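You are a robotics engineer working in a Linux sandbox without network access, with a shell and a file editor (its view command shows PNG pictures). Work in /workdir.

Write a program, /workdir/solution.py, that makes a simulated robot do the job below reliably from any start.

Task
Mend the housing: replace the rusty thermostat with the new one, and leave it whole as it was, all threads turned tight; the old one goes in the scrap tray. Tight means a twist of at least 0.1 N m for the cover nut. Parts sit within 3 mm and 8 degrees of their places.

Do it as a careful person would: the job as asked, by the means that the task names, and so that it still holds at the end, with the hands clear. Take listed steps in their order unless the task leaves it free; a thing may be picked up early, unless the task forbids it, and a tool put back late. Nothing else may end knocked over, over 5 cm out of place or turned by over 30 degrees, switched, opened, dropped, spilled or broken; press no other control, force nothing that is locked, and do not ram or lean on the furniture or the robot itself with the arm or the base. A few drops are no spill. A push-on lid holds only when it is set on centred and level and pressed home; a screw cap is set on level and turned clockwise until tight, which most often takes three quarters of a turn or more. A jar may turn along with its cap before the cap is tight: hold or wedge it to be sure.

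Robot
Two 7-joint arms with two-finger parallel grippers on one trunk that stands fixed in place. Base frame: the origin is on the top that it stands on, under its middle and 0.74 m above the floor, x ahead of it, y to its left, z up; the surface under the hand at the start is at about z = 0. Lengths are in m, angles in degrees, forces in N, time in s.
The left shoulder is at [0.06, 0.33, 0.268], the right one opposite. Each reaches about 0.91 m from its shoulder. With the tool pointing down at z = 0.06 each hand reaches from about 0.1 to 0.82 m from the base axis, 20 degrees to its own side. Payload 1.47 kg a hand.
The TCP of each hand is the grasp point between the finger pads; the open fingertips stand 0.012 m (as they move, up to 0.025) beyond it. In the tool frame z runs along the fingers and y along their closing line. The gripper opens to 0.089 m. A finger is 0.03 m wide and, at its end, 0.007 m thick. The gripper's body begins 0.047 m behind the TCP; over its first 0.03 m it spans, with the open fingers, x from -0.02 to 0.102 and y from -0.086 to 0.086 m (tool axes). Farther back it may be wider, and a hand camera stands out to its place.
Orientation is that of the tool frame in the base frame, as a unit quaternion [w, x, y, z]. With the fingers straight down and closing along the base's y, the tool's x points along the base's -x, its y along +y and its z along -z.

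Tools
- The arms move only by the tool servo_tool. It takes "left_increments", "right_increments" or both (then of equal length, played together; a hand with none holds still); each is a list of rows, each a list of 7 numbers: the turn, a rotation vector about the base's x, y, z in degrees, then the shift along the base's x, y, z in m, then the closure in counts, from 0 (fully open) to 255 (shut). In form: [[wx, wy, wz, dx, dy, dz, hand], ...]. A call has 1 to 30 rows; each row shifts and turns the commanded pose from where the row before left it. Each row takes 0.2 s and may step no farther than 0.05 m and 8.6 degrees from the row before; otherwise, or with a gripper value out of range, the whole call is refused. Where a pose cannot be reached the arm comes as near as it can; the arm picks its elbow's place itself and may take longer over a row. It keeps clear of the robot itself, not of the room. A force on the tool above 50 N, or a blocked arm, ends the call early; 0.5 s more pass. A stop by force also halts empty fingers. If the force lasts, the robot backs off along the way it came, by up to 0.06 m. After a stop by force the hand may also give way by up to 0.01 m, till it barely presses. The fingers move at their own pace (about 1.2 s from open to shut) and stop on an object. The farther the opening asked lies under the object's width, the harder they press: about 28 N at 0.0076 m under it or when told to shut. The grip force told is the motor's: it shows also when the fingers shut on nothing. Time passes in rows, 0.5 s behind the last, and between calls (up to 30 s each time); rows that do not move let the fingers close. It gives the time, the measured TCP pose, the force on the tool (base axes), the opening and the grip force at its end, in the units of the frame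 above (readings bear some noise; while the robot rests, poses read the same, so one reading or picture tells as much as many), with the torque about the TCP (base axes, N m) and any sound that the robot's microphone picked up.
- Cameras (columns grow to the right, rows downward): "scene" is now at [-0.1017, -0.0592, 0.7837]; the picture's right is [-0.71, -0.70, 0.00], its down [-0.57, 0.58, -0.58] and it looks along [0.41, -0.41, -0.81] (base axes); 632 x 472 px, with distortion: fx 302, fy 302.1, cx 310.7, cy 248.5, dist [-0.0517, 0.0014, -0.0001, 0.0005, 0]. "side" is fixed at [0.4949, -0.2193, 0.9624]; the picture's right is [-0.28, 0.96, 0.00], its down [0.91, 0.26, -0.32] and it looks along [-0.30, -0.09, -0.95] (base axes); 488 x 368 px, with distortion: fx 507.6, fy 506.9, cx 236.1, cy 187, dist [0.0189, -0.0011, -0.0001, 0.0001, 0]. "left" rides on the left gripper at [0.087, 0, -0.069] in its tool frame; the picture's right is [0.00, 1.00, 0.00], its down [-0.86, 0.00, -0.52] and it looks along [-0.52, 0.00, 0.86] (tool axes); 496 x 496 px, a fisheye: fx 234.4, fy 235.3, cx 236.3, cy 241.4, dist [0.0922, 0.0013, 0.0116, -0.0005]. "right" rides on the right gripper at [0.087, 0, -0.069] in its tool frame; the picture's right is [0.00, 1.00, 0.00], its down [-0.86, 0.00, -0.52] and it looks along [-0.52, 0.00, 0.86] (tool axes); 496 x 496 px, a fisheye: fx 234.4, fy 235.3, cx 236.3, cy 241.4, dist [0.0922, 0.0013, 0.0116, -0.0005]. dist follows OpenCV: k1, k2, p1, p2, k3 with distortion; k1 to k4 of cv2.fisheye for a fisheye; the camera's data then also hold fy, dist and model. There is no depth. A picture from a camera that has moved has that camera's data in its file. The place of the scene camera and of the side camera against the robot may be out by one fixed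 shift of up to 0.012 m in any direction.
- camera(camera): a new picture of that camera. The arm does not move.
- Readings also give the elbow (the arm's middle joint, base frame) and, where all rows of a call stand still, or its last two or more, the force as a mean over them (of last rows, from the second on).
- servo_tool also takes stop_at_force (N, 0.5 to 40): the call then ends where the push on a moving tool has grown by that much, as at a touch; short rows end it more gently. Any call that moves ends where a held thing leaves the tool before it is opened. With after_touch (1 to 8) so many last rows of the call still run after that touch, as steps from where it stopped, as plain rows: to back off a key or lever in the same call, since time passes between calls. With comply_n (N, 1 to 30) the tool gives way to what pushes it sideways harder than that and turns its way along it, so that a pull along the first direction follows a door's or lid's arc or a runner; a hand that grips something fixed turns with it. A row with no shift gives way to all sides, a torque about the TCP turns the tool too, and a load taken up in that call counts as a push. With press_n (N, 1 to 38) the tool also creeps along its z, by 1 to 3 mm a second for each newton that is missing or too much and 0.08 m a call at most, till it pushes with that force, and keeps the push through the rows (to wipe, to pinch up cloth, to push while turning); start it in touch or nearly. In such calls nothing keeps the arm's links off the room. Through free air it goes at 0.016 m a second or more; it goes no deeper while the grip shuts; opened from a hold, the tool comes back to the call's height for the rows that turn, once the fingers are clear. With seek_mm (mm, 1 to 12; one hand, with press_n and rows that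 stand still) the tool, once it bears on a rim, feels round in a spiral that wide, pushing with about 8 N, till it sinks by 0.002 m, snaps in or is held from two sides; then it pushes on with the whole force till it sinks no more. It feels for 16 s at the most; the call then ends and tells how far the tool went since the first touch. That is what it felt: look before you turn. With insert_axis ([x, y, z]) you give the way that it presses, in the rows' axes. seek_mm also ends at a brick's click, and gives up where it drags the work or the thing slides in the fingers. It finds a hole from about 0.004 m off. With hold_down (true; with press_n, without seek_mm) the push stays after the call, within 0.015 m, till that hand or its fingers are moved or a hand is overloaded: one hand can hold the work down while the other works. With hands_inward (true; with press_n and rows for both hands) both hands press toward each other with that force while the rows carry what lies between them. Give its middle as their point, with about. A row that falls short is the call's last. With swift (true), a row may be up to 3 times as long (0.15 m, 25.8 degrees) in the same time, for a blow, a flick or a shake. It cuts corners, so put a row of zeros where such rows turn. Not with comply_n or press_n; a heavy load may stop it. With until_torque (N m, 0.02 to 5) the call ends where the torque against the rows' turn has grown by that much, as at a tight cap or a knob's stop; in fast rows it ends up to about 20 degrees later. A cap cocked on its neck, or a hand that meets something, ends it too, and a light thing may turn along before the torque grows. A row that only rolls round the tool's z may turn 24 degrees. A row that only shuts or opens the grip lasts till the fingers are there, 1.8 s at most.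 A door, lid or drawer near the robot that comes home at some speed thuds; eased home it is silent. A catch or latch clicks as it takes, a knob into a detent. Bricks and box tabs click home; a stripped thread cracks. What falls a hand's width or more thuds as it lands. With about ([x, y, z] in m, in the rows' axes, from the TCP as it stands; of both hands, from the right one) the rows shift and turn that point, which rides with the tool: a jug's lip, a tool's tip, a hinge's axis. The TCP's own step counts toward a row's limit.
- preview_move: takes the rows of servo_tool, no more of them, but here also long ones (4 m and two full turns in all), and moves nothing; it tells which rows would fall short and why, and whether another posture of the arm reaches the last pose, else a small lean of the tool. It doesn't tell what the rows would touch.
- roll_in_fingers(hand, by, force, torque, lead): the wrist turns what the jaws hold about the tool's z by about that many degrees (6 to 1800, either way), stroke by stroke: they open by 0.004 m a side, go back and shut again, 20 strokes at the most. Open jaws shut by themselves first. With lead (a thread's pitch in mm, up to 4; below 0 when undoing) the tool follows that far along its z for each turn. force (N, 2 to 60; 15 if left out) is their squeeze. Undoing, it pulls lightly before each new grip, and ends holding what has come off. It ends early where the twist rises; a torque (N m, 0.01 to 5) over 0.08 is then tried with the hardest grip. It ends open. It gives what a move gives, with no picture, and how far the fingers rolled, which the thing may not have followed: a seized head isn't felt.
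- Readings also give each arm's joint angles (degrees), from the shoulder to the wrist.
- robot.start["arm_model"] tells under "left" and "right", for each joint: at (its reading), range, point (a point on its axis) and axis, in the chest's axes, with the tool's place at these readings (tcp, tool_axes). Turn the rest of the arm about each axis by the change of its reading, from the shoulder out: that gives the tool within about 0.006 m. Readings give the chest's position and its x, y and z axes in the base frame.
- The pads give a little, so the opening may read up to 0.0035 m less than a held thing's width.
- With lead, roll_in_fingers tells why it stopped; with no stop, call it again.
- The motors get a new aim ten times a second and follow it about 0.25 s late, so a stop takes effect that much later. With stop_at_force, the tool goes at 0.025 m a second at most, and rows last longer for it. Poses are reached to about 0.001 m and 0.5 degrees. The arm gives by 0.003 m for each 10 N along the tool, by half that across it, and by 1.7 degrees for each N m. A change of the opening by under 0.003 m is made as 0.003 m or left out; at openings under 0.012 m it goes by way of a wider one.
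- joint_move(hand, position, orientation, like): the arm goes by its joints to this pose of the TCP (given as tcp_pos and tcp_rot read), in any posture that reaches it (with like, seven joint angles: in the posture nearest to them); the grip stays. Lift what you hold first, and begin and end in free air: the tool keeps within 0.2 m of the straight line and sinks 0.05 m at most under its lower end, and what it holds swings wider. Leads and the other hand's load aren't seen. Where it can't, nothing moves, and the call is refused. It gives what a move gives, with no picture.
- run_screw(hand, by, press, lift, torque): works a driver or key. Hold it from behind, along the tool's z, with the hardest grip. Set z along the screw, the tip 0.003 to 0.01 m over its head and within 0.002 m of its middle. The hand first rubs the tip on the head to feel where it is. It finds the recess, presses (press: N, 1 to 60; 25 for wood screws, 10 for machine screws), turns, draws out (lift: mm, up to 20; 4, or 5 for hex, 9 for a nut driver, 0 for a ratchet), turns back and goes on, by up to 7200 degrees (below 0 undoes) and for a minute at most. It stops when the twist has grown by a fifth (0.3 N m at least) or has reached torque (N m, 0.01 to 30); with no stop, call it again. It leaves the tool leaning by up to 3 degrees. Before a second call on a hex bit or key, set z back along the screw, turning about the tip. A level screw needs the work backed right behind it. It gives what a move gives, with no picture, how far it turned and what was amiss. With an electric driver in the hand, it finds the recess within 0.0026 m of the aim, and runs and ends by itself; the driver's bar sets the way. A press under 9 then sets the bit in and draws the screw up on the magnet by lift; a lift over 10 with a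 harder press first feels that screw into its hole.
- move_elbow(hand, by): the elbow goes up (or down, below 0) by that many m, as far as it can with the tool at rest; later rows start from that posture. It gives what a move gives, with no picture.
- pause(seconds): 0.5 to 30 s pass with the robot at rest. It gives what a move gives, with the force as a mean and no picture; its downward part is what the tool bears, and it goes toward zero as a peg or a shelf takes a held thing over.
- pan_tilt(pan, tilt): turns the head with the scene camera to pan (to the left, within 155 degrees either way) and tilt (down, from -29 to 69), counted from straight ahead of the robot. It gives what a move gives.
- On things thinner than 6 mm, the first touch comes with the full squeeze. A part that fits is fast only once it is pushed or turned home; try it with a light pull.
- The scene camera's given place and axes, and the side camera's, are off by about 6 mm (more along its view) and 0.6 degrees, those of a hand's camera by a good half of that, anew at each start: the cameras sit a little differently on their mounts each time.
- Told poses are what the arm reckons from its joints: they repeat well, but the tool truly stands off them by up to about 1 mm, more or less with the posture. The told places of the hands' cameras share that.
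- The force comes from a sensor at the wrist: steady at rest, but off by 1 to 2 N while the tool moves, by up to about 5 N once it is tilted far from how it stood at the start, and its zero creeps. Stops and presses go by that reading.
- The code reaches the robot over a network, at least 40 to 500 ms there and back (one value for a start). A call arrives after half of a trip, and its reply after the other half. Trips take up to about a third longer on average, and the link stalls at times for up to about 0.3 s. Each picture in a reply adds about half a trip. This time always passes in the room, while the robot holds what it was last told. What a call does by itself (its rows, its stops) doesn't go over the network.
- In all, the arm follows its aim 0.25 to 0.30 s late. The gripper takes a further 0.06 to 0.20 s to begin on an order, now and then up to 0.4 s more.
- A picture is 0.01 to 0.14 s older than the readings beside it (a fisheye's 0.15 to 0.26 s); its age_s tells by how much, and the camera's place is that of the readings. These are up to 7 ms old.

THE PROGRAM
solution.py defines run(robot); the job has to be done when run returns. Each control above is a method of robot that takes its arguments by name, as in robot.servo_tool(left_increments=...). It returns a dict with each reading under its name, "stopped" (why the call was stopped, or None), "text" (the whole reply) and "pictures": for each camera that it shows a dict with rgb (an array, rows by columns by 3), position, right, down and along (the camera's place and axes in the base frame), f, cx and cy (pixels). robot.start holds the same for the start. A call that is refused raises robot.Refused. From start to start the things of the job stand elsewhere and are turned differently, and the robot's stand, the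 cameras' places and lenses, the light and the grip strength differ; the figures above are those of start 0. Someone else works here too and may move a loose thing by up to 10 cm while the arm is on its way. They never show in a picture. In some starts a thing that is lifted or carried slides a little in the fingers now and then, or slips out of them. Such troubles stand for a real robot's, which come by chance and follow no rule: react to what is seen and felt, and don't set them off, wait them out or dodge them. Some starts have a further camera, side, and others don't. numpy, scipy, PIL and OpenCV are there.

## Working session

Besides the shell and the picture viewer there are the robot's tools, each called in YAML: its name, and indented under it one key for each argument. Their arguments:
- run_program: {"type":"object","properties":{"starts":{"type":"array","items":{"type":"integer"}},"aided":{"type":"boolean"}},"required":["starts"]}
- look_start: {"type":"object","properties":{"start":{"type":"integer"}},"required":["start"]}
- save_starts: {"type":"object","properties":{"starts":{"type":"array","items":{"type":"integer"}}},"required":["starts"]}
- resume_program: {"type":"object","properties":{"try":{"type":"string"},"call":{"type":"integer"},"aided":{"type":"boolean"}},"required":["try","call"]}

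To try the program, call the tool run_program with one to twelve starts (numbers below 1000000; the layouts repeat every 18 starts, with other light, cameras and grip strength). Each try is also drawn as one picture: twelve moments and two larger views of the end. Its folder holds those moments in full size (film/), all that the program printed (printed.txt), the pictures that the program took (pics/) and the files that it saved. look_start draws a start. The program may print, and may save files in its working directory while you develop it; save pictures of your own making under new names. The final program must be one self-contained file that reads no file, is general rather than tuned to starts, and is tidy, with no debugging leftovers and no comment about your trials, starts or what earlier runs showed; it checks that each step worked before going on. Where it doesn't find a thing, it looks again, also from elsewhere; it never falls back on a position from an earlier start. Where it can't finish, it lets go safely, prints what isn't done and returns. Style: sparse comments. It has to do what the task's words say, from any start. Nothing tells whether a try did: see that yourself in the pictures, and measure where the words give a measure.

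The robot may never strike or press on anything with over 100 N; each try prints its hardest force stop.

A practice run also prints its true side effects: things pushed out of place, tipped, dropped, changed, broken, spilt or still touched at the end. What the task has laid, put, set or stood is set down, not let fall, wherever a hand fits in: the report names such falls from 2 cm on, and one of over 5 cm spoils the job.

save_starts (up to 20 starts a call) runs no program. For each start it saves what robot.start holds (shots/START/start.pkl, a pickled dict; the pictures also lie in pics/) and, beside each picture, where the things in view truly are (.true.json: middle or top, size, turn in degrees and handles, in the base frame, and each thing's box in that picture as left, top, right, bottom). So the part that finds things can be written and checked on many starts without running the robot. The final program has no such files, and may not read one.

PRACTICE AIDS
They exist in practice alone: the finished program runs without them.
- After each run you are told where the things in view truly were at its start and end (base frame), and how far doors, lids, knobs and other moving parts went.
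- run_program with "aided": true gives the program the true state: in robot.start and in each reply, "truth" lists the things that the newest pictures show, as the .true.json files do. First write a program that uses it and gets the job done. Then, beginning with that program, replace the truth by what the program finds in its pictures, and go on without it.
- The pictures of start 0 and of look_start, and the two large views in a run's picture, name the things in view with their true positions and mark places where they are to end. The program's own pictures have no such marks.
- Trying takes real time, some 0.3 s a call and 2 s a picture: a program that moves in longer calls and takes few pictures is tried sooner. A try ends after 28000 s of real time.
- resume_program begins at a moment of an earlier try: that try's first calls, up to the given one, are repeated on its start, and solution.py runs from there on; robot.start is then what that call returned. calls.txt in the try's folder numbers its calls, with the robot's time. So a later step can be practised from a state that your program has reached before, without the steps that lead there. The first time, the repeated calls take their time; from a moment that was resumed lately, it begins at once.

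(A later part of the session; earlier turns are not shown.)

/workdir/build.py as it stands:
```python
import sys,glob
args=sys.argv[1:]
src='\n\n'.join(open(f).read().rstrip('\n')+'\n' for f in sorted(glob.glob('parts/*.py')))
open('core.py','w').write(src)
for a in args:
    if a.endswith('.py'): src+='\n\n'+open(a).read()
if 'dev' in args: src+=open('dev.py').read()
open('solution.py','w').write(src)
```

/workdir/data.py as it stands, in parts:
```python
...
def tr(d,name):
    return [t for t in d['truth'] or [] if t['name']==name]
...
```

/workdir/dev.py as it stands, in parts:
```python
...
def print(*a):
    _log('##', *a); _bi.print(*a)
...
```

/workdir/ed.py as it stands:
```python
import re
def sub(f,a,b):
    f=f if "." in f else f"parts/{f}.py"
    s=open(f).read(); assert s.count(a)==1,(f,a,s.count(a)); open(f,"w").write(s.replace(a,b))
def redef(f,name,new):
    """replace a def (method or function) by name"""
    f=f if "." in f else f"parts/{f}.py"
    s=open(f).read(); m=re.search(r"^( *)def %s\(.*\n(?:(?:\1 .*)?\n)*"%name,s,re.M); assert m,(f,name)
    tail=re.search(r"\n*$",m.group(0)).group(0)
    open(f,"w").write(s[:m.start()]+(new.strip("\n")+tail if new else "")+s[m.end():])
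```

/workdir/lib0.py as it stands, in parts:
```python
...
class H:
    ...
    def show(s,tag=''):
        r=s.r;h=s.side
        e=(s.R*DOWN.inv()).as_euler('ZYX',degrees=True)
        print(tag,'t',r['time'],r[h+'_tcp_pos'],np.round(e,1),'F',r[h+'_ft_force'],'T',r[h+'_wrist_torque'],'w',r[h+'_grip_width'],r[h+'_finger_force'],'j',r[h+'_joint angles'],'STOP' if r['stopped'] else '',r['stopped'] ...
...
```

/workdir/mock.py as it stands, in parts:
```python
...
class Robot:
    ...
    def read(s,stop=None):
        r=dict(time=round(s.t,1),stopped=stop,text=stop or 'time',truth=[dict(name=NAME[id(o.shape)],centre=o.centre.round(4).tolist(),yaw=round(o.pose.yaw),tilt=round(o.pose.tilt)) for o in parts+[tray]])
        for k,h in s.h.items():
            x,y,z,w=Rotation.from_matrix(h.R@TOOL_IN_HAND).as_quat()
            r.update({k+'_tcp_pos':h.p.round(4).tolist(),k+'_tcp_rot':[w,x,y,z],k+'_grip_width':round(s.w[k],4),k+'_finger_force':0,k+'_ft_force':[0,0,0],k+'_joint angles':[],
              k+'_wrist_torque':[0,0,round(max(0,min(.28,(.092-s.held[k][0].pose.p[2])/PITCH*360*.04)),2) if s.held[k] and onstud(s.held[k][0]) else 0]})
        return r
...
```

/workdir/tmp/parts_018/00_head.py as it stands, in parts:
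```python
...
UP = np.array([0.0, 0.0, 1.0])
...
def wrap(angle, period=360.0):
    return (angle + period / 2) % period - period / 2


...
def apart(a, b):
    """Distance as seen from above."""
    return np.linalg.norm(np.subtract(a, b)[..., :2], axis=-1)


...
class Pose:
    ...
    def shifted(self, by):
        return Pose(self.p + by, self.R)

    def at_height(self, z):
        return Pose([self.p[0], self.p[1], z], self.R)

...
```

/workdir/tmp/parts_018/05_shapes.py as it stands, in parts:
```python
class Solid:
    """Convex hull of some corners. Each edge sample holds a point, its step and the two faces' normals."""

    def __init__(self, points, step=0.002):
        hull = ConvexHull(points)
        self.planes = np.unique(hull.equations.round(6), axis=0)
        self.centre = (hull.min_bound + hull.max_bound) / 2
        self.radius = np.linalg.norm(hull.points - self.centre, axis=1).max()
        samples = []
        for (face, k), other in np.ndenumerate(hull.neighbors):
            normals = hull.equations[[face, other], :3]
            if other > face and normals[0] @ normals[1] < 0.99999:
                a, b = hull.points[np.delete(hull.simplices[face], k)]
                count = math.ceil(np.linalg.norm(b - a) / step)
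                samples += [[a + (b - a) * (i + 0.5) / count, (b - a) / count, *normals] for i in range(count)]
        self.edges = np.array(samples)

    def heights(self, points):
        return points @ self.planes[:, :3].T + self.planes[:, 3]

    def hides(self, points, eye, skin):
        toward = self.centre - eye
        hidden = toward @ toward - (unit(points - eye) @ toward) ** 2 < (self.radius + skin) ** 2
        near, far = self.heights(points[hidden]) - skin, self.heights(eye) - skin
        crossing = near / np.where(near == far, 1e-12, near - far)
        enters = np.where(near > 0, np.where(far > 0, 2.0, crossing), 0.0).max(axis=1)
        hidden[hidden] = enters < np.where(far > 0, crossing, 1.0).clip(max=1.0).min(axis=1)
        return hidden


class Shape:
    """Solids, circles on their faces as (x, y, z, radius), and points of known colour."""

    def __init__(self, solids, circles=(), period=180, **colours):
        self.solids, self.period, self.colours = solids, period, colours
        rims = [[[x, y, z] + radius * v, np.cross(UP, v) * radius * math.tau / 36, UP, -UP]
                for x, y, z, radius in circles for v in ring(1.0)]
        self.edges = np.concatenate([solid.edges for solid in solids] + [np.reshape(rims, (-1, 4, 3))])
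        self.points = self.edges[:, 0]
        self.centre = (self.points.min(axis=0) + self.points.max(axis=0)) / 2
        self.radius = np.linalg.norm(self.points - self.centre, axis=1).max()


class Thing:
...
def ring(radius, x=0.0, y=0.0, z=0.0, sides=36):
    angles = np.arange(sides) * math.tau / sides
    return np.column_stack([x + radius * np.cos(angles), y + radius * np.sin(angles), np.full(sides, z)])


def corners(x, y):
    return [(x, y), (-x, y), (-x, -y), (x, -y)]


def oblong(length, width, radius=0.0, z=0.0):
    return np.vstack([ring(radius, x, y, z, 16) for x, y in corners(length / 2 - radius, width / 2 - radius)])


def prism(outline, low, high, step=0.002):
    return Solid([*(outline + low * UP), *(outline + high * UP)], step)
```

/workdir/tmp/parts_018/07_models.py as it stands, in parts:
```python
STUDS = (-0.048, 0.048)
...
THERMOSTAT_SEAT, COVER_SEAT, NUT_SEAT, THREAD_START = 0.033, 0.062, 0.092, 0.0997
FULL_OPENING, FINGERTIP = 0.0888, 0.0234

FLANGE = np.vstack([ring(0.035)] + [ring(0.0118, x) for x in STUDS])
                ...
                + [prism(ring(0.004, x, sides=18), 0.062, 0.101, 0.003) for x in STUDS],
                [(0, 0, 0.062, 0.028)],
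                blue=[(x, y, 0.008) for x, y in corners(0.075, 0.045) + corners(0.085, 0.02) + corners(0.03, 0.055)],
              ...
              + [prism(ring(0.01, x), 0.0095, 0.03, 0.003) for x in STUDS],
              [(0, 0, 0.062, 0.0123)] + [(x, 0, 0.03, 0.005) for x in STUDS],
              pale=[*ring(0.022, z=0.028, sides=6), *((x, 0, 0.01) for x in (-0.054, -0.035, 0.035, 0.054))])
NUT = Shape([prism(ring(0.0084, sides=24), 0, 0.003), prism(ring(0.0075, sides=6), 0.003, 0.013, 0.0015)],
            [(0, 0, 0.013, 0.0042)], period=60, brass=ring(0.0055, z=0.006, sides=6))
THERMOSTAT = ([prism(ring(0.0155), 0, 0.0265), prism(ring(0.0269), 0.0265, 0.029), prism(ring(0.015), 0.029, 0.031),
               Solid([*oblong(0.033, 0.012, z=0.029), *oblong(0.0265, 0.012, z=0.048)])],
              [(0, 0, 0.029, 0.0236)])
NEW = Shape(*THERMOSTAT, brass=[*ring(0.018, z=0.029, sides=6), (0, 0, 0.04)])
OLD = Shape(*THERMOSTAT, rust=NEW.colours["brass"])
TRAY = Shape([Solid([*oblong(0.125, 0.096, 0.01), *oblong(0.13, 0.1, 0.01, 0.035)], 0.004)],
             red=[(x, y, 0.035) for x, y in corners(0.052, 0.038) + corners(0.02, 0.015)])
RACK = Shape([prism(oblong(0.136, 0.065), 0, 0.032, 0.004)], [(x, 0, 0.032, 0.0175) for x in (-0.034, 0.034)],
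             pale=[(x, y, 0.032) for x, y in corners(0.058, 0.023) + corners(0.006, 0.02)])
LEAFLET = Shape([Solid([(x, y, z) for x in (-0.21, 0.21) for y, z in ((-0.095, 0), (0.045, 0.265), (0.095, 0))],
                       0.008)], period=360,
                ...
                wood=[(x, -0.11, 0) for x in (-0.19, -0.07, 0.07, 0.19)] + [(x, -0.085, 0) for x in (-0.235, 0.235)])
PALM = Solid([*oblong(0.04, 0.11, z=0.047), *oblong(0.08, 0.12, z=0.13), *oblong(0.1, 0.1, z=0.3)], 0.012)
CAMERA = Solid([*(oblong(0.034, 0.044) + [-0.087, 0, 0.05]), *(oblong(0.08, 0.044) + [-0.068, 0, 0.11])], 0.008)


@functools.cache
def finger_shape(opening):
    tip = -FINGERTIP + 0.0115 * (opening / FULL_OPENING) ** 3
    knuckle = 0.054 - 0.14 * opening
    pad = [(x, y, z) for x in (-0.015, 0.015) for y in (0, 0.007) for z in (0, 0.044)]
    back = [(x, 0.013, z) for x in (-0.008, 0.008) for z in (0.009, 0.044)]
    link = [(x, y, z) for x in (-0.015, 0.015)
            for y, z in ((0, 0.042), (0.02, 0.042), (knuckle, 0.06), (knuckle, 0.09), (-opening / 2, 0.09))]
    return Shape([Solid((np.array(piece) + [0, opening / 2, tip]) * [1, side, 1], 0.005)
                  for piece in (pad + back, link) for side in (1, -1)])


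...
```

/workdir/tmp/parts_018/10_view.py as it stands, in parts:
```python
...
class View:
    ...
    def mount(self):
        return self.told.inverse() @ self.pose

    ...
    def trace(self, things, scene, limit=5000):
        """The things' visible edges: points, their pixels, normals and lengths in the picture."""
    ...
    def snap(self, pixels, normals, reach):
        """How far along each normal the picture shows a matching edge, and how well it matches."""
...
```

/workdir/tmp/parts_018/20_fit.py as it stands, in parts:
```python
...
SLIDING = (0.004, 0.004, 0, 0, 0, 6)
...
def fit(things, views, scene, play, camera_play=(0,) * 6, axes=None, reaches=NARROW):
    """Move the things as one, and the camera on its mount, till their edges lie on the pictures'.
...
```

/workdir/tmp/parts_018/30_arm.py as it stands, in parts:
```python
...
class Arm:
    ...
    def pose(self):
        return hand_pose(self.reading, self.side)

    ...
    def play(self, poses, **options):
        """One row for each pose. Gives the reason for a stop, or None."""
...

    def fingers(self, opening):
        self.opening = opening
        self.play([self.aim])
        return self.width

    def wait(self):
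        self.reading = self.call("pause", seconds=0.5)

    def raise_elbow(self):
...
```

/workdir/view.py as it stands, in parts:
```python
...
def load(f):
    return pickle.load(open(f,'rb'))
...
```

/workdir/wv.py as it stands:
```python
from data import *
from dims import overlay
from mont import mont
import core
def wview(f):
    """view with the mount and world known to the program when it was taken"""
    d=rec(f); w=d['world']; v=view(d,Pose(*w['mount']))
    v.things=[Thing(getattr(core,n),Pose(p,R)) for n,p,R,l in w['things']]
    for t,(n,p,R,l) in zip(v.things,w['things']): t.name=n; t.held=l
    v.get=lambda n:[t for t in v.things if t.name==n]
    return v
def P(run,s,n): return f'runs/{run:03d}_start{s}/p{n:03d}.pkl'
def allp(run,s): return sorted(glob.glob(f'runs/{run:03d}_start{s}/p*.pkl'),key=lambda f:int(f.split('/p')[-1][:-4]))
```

```bash
cd /workdir
python3 - <<'E'
from ed import *
sub('05_shapes','''class Solid:
    """Convex hull of some corners. Each edge sample holds a point, its step and the two faces' normals."""
''','''def edge_samples(a, b, step, normals):
    """Each sample holds a point, its step along the edge and the normals of the two faces that meet there."""
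    count = math.ceil(np.linalg.norm(b - a) / step)
    return [[a + (b - a) * (i + 0.5) / count, (b - a) / count, *normals] for i in range(count)]


class Solid:
    """The convex hull of some corners."""
''')
sub('05_shapes','''        samples = []
''','''        self.edges = []
''')
sub('05_shapes','''                a, b = hull.points[np.delete(hull.simplices[face], k)]
                count = math.ceil(np.linalg.norm(b - a) / step)
                samples += [[a + (b - a) * (i + 0.5) / count, (b - a) / count, *normals] for i in range(count)]
        self.edges = np.array(samples)
''','''                self.edges += edge_samples(*hull.points[np.delete(hull.simplices[face], k)], step, normals)
''')
sub('05_shapes','''    """Solids, circles on their faces as (x, y, z, radius), and points of known colour."""

    def __init__(self, solids, circles=(), period=180, **colours):
        self.solids, self.period, self.colours = solids, period, colours
        rims = [[[x, y, z] + radius * v, np.cross(UP, v) * radius * math.tau / 36, UP, -UP]
                for x, y, z, radius in circles for v in ring(1.0)]
        self.edges = np.concatenate([solid.edges for solid in solids] + [np.reshape(rims, (-1, 4, 3))])
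''','''    """Solids, level rims on their faces, and points of known colour. Of walls only the rims show."""

    def __init__(self, solids, rims=(), walls=(), period=180, **colours):
        self.solids, self.period, self.colours = [*solids, *walls], period, colours
        edges = [edge for solid in solids for edge in solid.edges]
        for rim in rims:
            loop = rim[ConvexHull(rim[:, :2]).vertices]
            for a, b in itertools.pairwise([*loop, loop[0]]):
                edges += edge_samples(a, b, 0.005, (UP, -UP))
        self.edges = np.array(edges)
''')
sub('07_models','[(0, 0, 0.062, 0.028)],','[ring(0.028, z=0.062)],')
sub('07_models','[(0, 0, 0.062, 0.0123)] + [(x, 0, 0.03, 0.005) for x in STUDS],','[ring(0.0123, z=0.062)] + [ring(0.005, x, z=z) for x in STUDS for z in (0, 0.03)],')
sub('07_models','[(0, 0, 0.013, 0.0042)],','[ring(0.0042, z=z) for z in (0, 0.013)],')
sub('07_models','[(0, 0, 0.029, 0.0236)])','[ring(0.0236, z=0.029)])')
sub('07_models','[(x, 0, 0.032, 0.0175) for x in (-0.034, 0.034)]','[ring(0.0175, x, z=0.032) for x in (-0.034, 0.034)]')
sub('07_models','''TRAY = Shape([Solid([*oblong(0.125, 0.096, 0.01), *oblong(0.13, 0.1, 0.01, 0.035)], 0.004)],
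''','''TRAY = Shape([], [oblong(0.13, 0.1, 0.01, z) for z in (0, 0.035)] + [oblong(0.123, 0.093, 0.007, z) for z in (0.004, 0.035)],
             [prism(oblong(0.12, 0.09), 0, 0.004)]
             + [prism(side * wall, 0, 0.035) for side in (1, -1)
                for wall in (oblong(0.118, 0.0035) + [0, 0.048, 0], oblong(0.0035, 0.088) + [0.063, 0, 0])],
''')
E
python3 build.py dev
cat > tmp/trayfit.py <<'E'
import sys; sys.path.insert(0,'/workdir')
from wv import *
cases=[]
for s in (2,3,4,5,6,7,8,9,10,11,12,14):
    for f in allp(18,s):
        d=pickle.load(open(f,'rb'))
        if not d['world'] or not d['world']['things']: continue
        v=wview(f)
        t=v.get('TRAY')
        if t and np.abs(v.mount.p).sum()>0 and apart(t[0].pose.p,v.hand.p)<.13 and tr(v.rec,'scrap tray'):
            T=tr(v.rec,'scrap tray')[0]
            cases.append((s,f,v,t[0],T))
print(len(cases))
D=dict(L=.13,W=.1,R=.01,H=.035,l=.123,w=.093,r=.007,fl=.123,fw=.093,fz=.004,bl=.13,bw=.1)
def make(use='abcd',**k):
    d=type('d',(),{**D,**k})
    rims=dict(a=oblong(d.L,d.W,d.R,d.H),b=oblong(d.l,d.w,d.r,d.H),c=oblong(d.fl,d.fw,d.r,d.fz),d=oblong(d.bl,d.bw,d.R,0))
    return Shape([],[rims[u] for u in use],TRAY.solids)
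def score(shape,reach=.7):
    f=n=0
    for s,_,v,t,T in cases:
        _,px,nm,L=v.trace([Thing(shape,t.pose)],[x for x in v.things if x is not t]); f+=v.snap(px,nm,reach)[1]@L; n+=L.sum()
    return f/n
for it in range(2):
    for s in set(c[0] for c in cases):
        cs=[c for c in cases if c[0]==s]
        t=Thing(make(),cs[-1][3].pose)
        a=fit([t],[c[2] for c in cs],cs[0][2].get('HOUSING'),SLIDING)
        print(s,len(cs),round(a,2),((t.pose.p-cs[0][4]['centre'])[:2]*1e3).round(1),round(wrap(t.pose.yaw-cs[0][4]['yaw'],180),1))
        for c in cs: c[3].pose=t.pose
    for u,ks in dict(a='L W R H',b='l w r',c='fl fw',d='bl bw').items():
        for k in ks.split():
            vals=D[k]+.001*np.arange(-5,4); sc=np.array([score(make(u,**{k:x})) for x in vals]); D[k]=round(float(vals[sc.argmax()]),4)
            print(u,k,D[k],(sc*100).round(0))
print(D)
E
python3 tmp/trayfit.py | tail -26
```

```text
d bl 0.129 [20. 20. 20. 21. 31. 27. 20. 18. 18.]
d bw 0.098 [59. 60. 60. 61. 41. 31. 28. 26. 24.]
2 2 0.62 [0.4 0.2] -0.1
3 2 0.64 [ 0.5 -0.9] -0.1
4 4 0.63 [0.  0.4] -0.7
5 2 0.64 [-0.2  0. ] -0.8
6 2 0.63 [0.4 0.5] -0.4
7 2 0.59 [1.  0.1] -0.3
8 2 0.68 [ 0.  -0.4] 0.3
9 2 0.62 [-0.2 -0.3] 0.2
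10 2 0.57 [-0.4  1.2] 0.4
11 7 0.53 [-0.9 -0.2] -0.2
12 4 0.5 [-0.6 -0.9] 0.1
14 2 0.63 [-0.9  0.4] -0.1
a L 0.13 [64. 64. 64. 62. 60. 67. 55. 44. 38.]
a W 0.1 [60. 61. 62. 60. 55. 67. 53. 37. 31.]
a R 0.011 [59. 60. 62. 64. 66. 67. 64. 65. 65.]
a H 0.034 [27. 29. 34. 44. 56. 67. 51. 35. 26.]
b l 0.123 [27. 28. 29. 35. 49. 65. 64. 62. 60.]
b w 0.093 [24. 25. 29. 37. 49. 65. 63. 60. 59.]
b r 0.009 [60. 60. 60. 62. 64. 65. 62. 57. 54.]
c fl 0.124 [24. 23. 23. 23. 24. 26. 28. 28. 27.]
c fw 0.087 [18. 17. 20. 25. 28. 28. 23. 18. 16.]
d bl 0.129 [11.  7.  5. 10. 40. 70. 53. 27. 20.]
d bw 0.098 [44. 66. 67. 68. 69. 70. 51. 39. 30.]
{'L': 0.13, 'W': 0.1, 'R': 0.011, 'H': 0.034, 'l': 0.123, 'w': 0.093, 'r': 0.009, 'fl': 0.124, 'fw': 0.087, 'fz': 0.004, 'bl': 0.129, 'bw': 0.098}
```

```bash
cd /workdir && python3 - <<'E'
from ed import *
s=open('parts/07_models.py').read()
a=s.index('TRAY = '); b=s.index('LEAFLET = ')
s=s[:a]+'''TRAY_WALLS = oblong(0.118, 0.0035) + [0, 0.048, 0], oblong(0.0035, 0.088) + [0.063, 0, 0]
TRAY = Shape([], [oblong(0.129, 0.099, 0.011), oblong(0.13, 0.1, 0.011, 0.034), oblong(0.123, 0.093, 0.008, 0.034)],
             [prism(oblong(0.12, 0.09), 0, TRAY_FLOOR)]
             + [prism(side * wall, 0, 0.034) for wall in TRAY_WALLS for side in (1, -1)],
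             red=[(x, y, 0.034) for x, y in corners(0.052, 0.038) + corners(0.02, 0.015)])
RACK = Shape([prism(oblong(0.136, 0.065), 0, 0.032, 0.004)], [ring(0.0175, x, z=0.032) for x in (-0.034, 0.034)],
             pale=[(x, y, 0.032) for x, y in corners(0.058, 0.023) + corners(0.006, 0.02)],
             wood=[(x, y, 0) for x, y in corners(0.095, 0.02) + corners(0.04, 0.055)])
'''+s[b:]
s=s.replace('FULL_OPENING, FINGERTIP = 0.0888, 0.0234\n','TRAY_FLOOR = 0.004\nLEDGES = (0.0, TRAY_FLOOR, 0.008, 0.032)\nFULL_OPENING = 0.0888\n')
s=s.replace('''PALM = Solid([*oblong(0.04, 0.11, z=0.047), *oblong(0.08, 0.12, z=0.13), *oblong(0.1, 0.1, z=0.3)], 0.012)
''','''PALM = Solid([*oblong(0.04, 0.11, z=0.047), *oblong(0.08, 0.12, z=0.13), *oblong(0.14, 0.14, z=0.32)], 0.012)
''')
s=s.replace('''@functools.cache
def finger_shape(opening):
    tip = -FINGERTIP + 0.0115 * (opening / FULL_OPENING) ** 3
''','''def fingertip(opening):
    """How far the fingertips stand beyond the grasp point."""
    return 0.0234 - 0.0115 * (opening / FULL_OPENING) ** 3


@functools.cache
def finger_shape(opening):
''').replace('[0, opening / 2, tip]','[0, opening / 2, -fingertip(opening)]')
open('parts/07_models.py','w').write(s)

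redef('30_arm','feel','''
    def feel(self, way, force, step=0.002):
        """Go that way till the force is met. Gives the reason for a stop, or None."""
        count = max(1, math.ceil(np.linalg.norm(way) / step))
        return self.play([self.aim.shifted(way * (i + 1) / count) for i in range(count)], stop_at_force=force)
''')
redef('30_arm','fingers','''
    def fingers(self, opening):
        self.opening = min(opening, FULL_OPENING)
        self.play([self.aim])
        if abs(self.width - self.opening) > 0.002:
            self.wait()
        return self.width
''')
sub('00_head','''    def at_height(self, z):''','''    def drawn_back(self, by):
        return self.shifted(by * self.R[:, 2])

    def at_height(self, z):''')
E
grep -n "w 0.0" runs/018_start2/log.txt | grep -v g255 | awk '{for(i=1;i<=NF;i++) if($i=="w") print $5, $(i+1)}' | sort | uniq -c | sort -k2,2 -k3,3 | head -40
```

```text
      2 0.2} 0.0223
      5 0.2} 0.0245
      1 0.2} 0.0425
      1 0.2} 0.0886
      2 0.2} 0.0889
      2 0.5} 0.0119
      7 0.5} 0.013
     10 0.5} 0.0133
      4 0.5} 0.0223
      1 0.5} 0.0227
      1 0.5} 0.0238
      2 0.5} 0.0241
     11 0.5} 0.0245
      2 0.5} 0.032
      3 0.5} 0.0425
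      1 0.5} 0.0432
      2 0.5} 0.0886
     11 0.5} 0.0889
      3 g0 0.0886
     19 g0 0.0889
      8 g132 0.0425
      4 g132 0.0432
      5 g186 0.0238
      5 g186 0.0241
    129 g186 0.0245
     10 g189 0.0223
      5 g189 0.0227
      2 g189 0.023
```

```bash
cd /workdir && cat slides.py | head -40; python3 slides.py 18; python3 slides.py 16
```

```text
import re,glob,sys,numpy as np
for f in sorted(glob.glob(f'runs/{int(sys.argv[1]):03d}*/log.txt')):
    L=open(f).read().split('\n'); ref=None; P={}; hand=None; out=[]
    def flush():
        global ref
        if hand is None: return
        n,p,w,ff,yaw,kind=hand
        if ff<15 or w<0.005 or not P:
            if ref and ff>15: out.append(f'{n}:{ref[0]} DROP')
            ref=None; return
        name,c=min(((k,c) for k in P for c in P[k][-1:] if not ref or k==ref[0]),key=lambda kc:np.linalg.norm(kc[1]-p+[0,0,.028]))
        d=(c-p)[2]
        if ref is None: ref=[name,d]
        elif abs(d-ref[1])>0.0022 and np.linalg.norm((c-p)[:2])<.03: out.append(f'{n}:{name} {1e3*(d-ref[1]):.0f} ({kind})'); ref[1]=d
    for l in L:
        m=re.match(r'(\d+) (servo . \S+|pause).* t \S+ (\[.*?\]) yaw (\S+).* w (\S+) (\S+) j',l)
        if m: flush(); hand=(int(m[1]),np.array(eval(m[3])),float(m[5]),float(m[6]),float(m[4]),m[2][-3:]+('g' if 'stop_at' in l else ''))
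        m=re.match(r' +T (\S+) (\(.*?\))',l)
        if m: P.setdefault(m[1],[]).append(np.array(eval(m[2])))
    print(f.split('/')[1],out)
018_start10 ['451:nut -3 ( n8)']
018_start11 []
018_start12 []
018_start14 []
018_start2 []
018_start3 []
018_start4 []
018_start5 []
018_start6 ['215:cover -5 (n20g)', '288:old -6 ( n9)', '354:cover -3 (n13)']
018_start7 []
018_start8 ['329:cover -24 (n17g)', '331:cover DROP']
018_start9 ['262:old -12 (n17g)']
016_start0 []
016_start1 []
016_start14 []
016_start2 []
```

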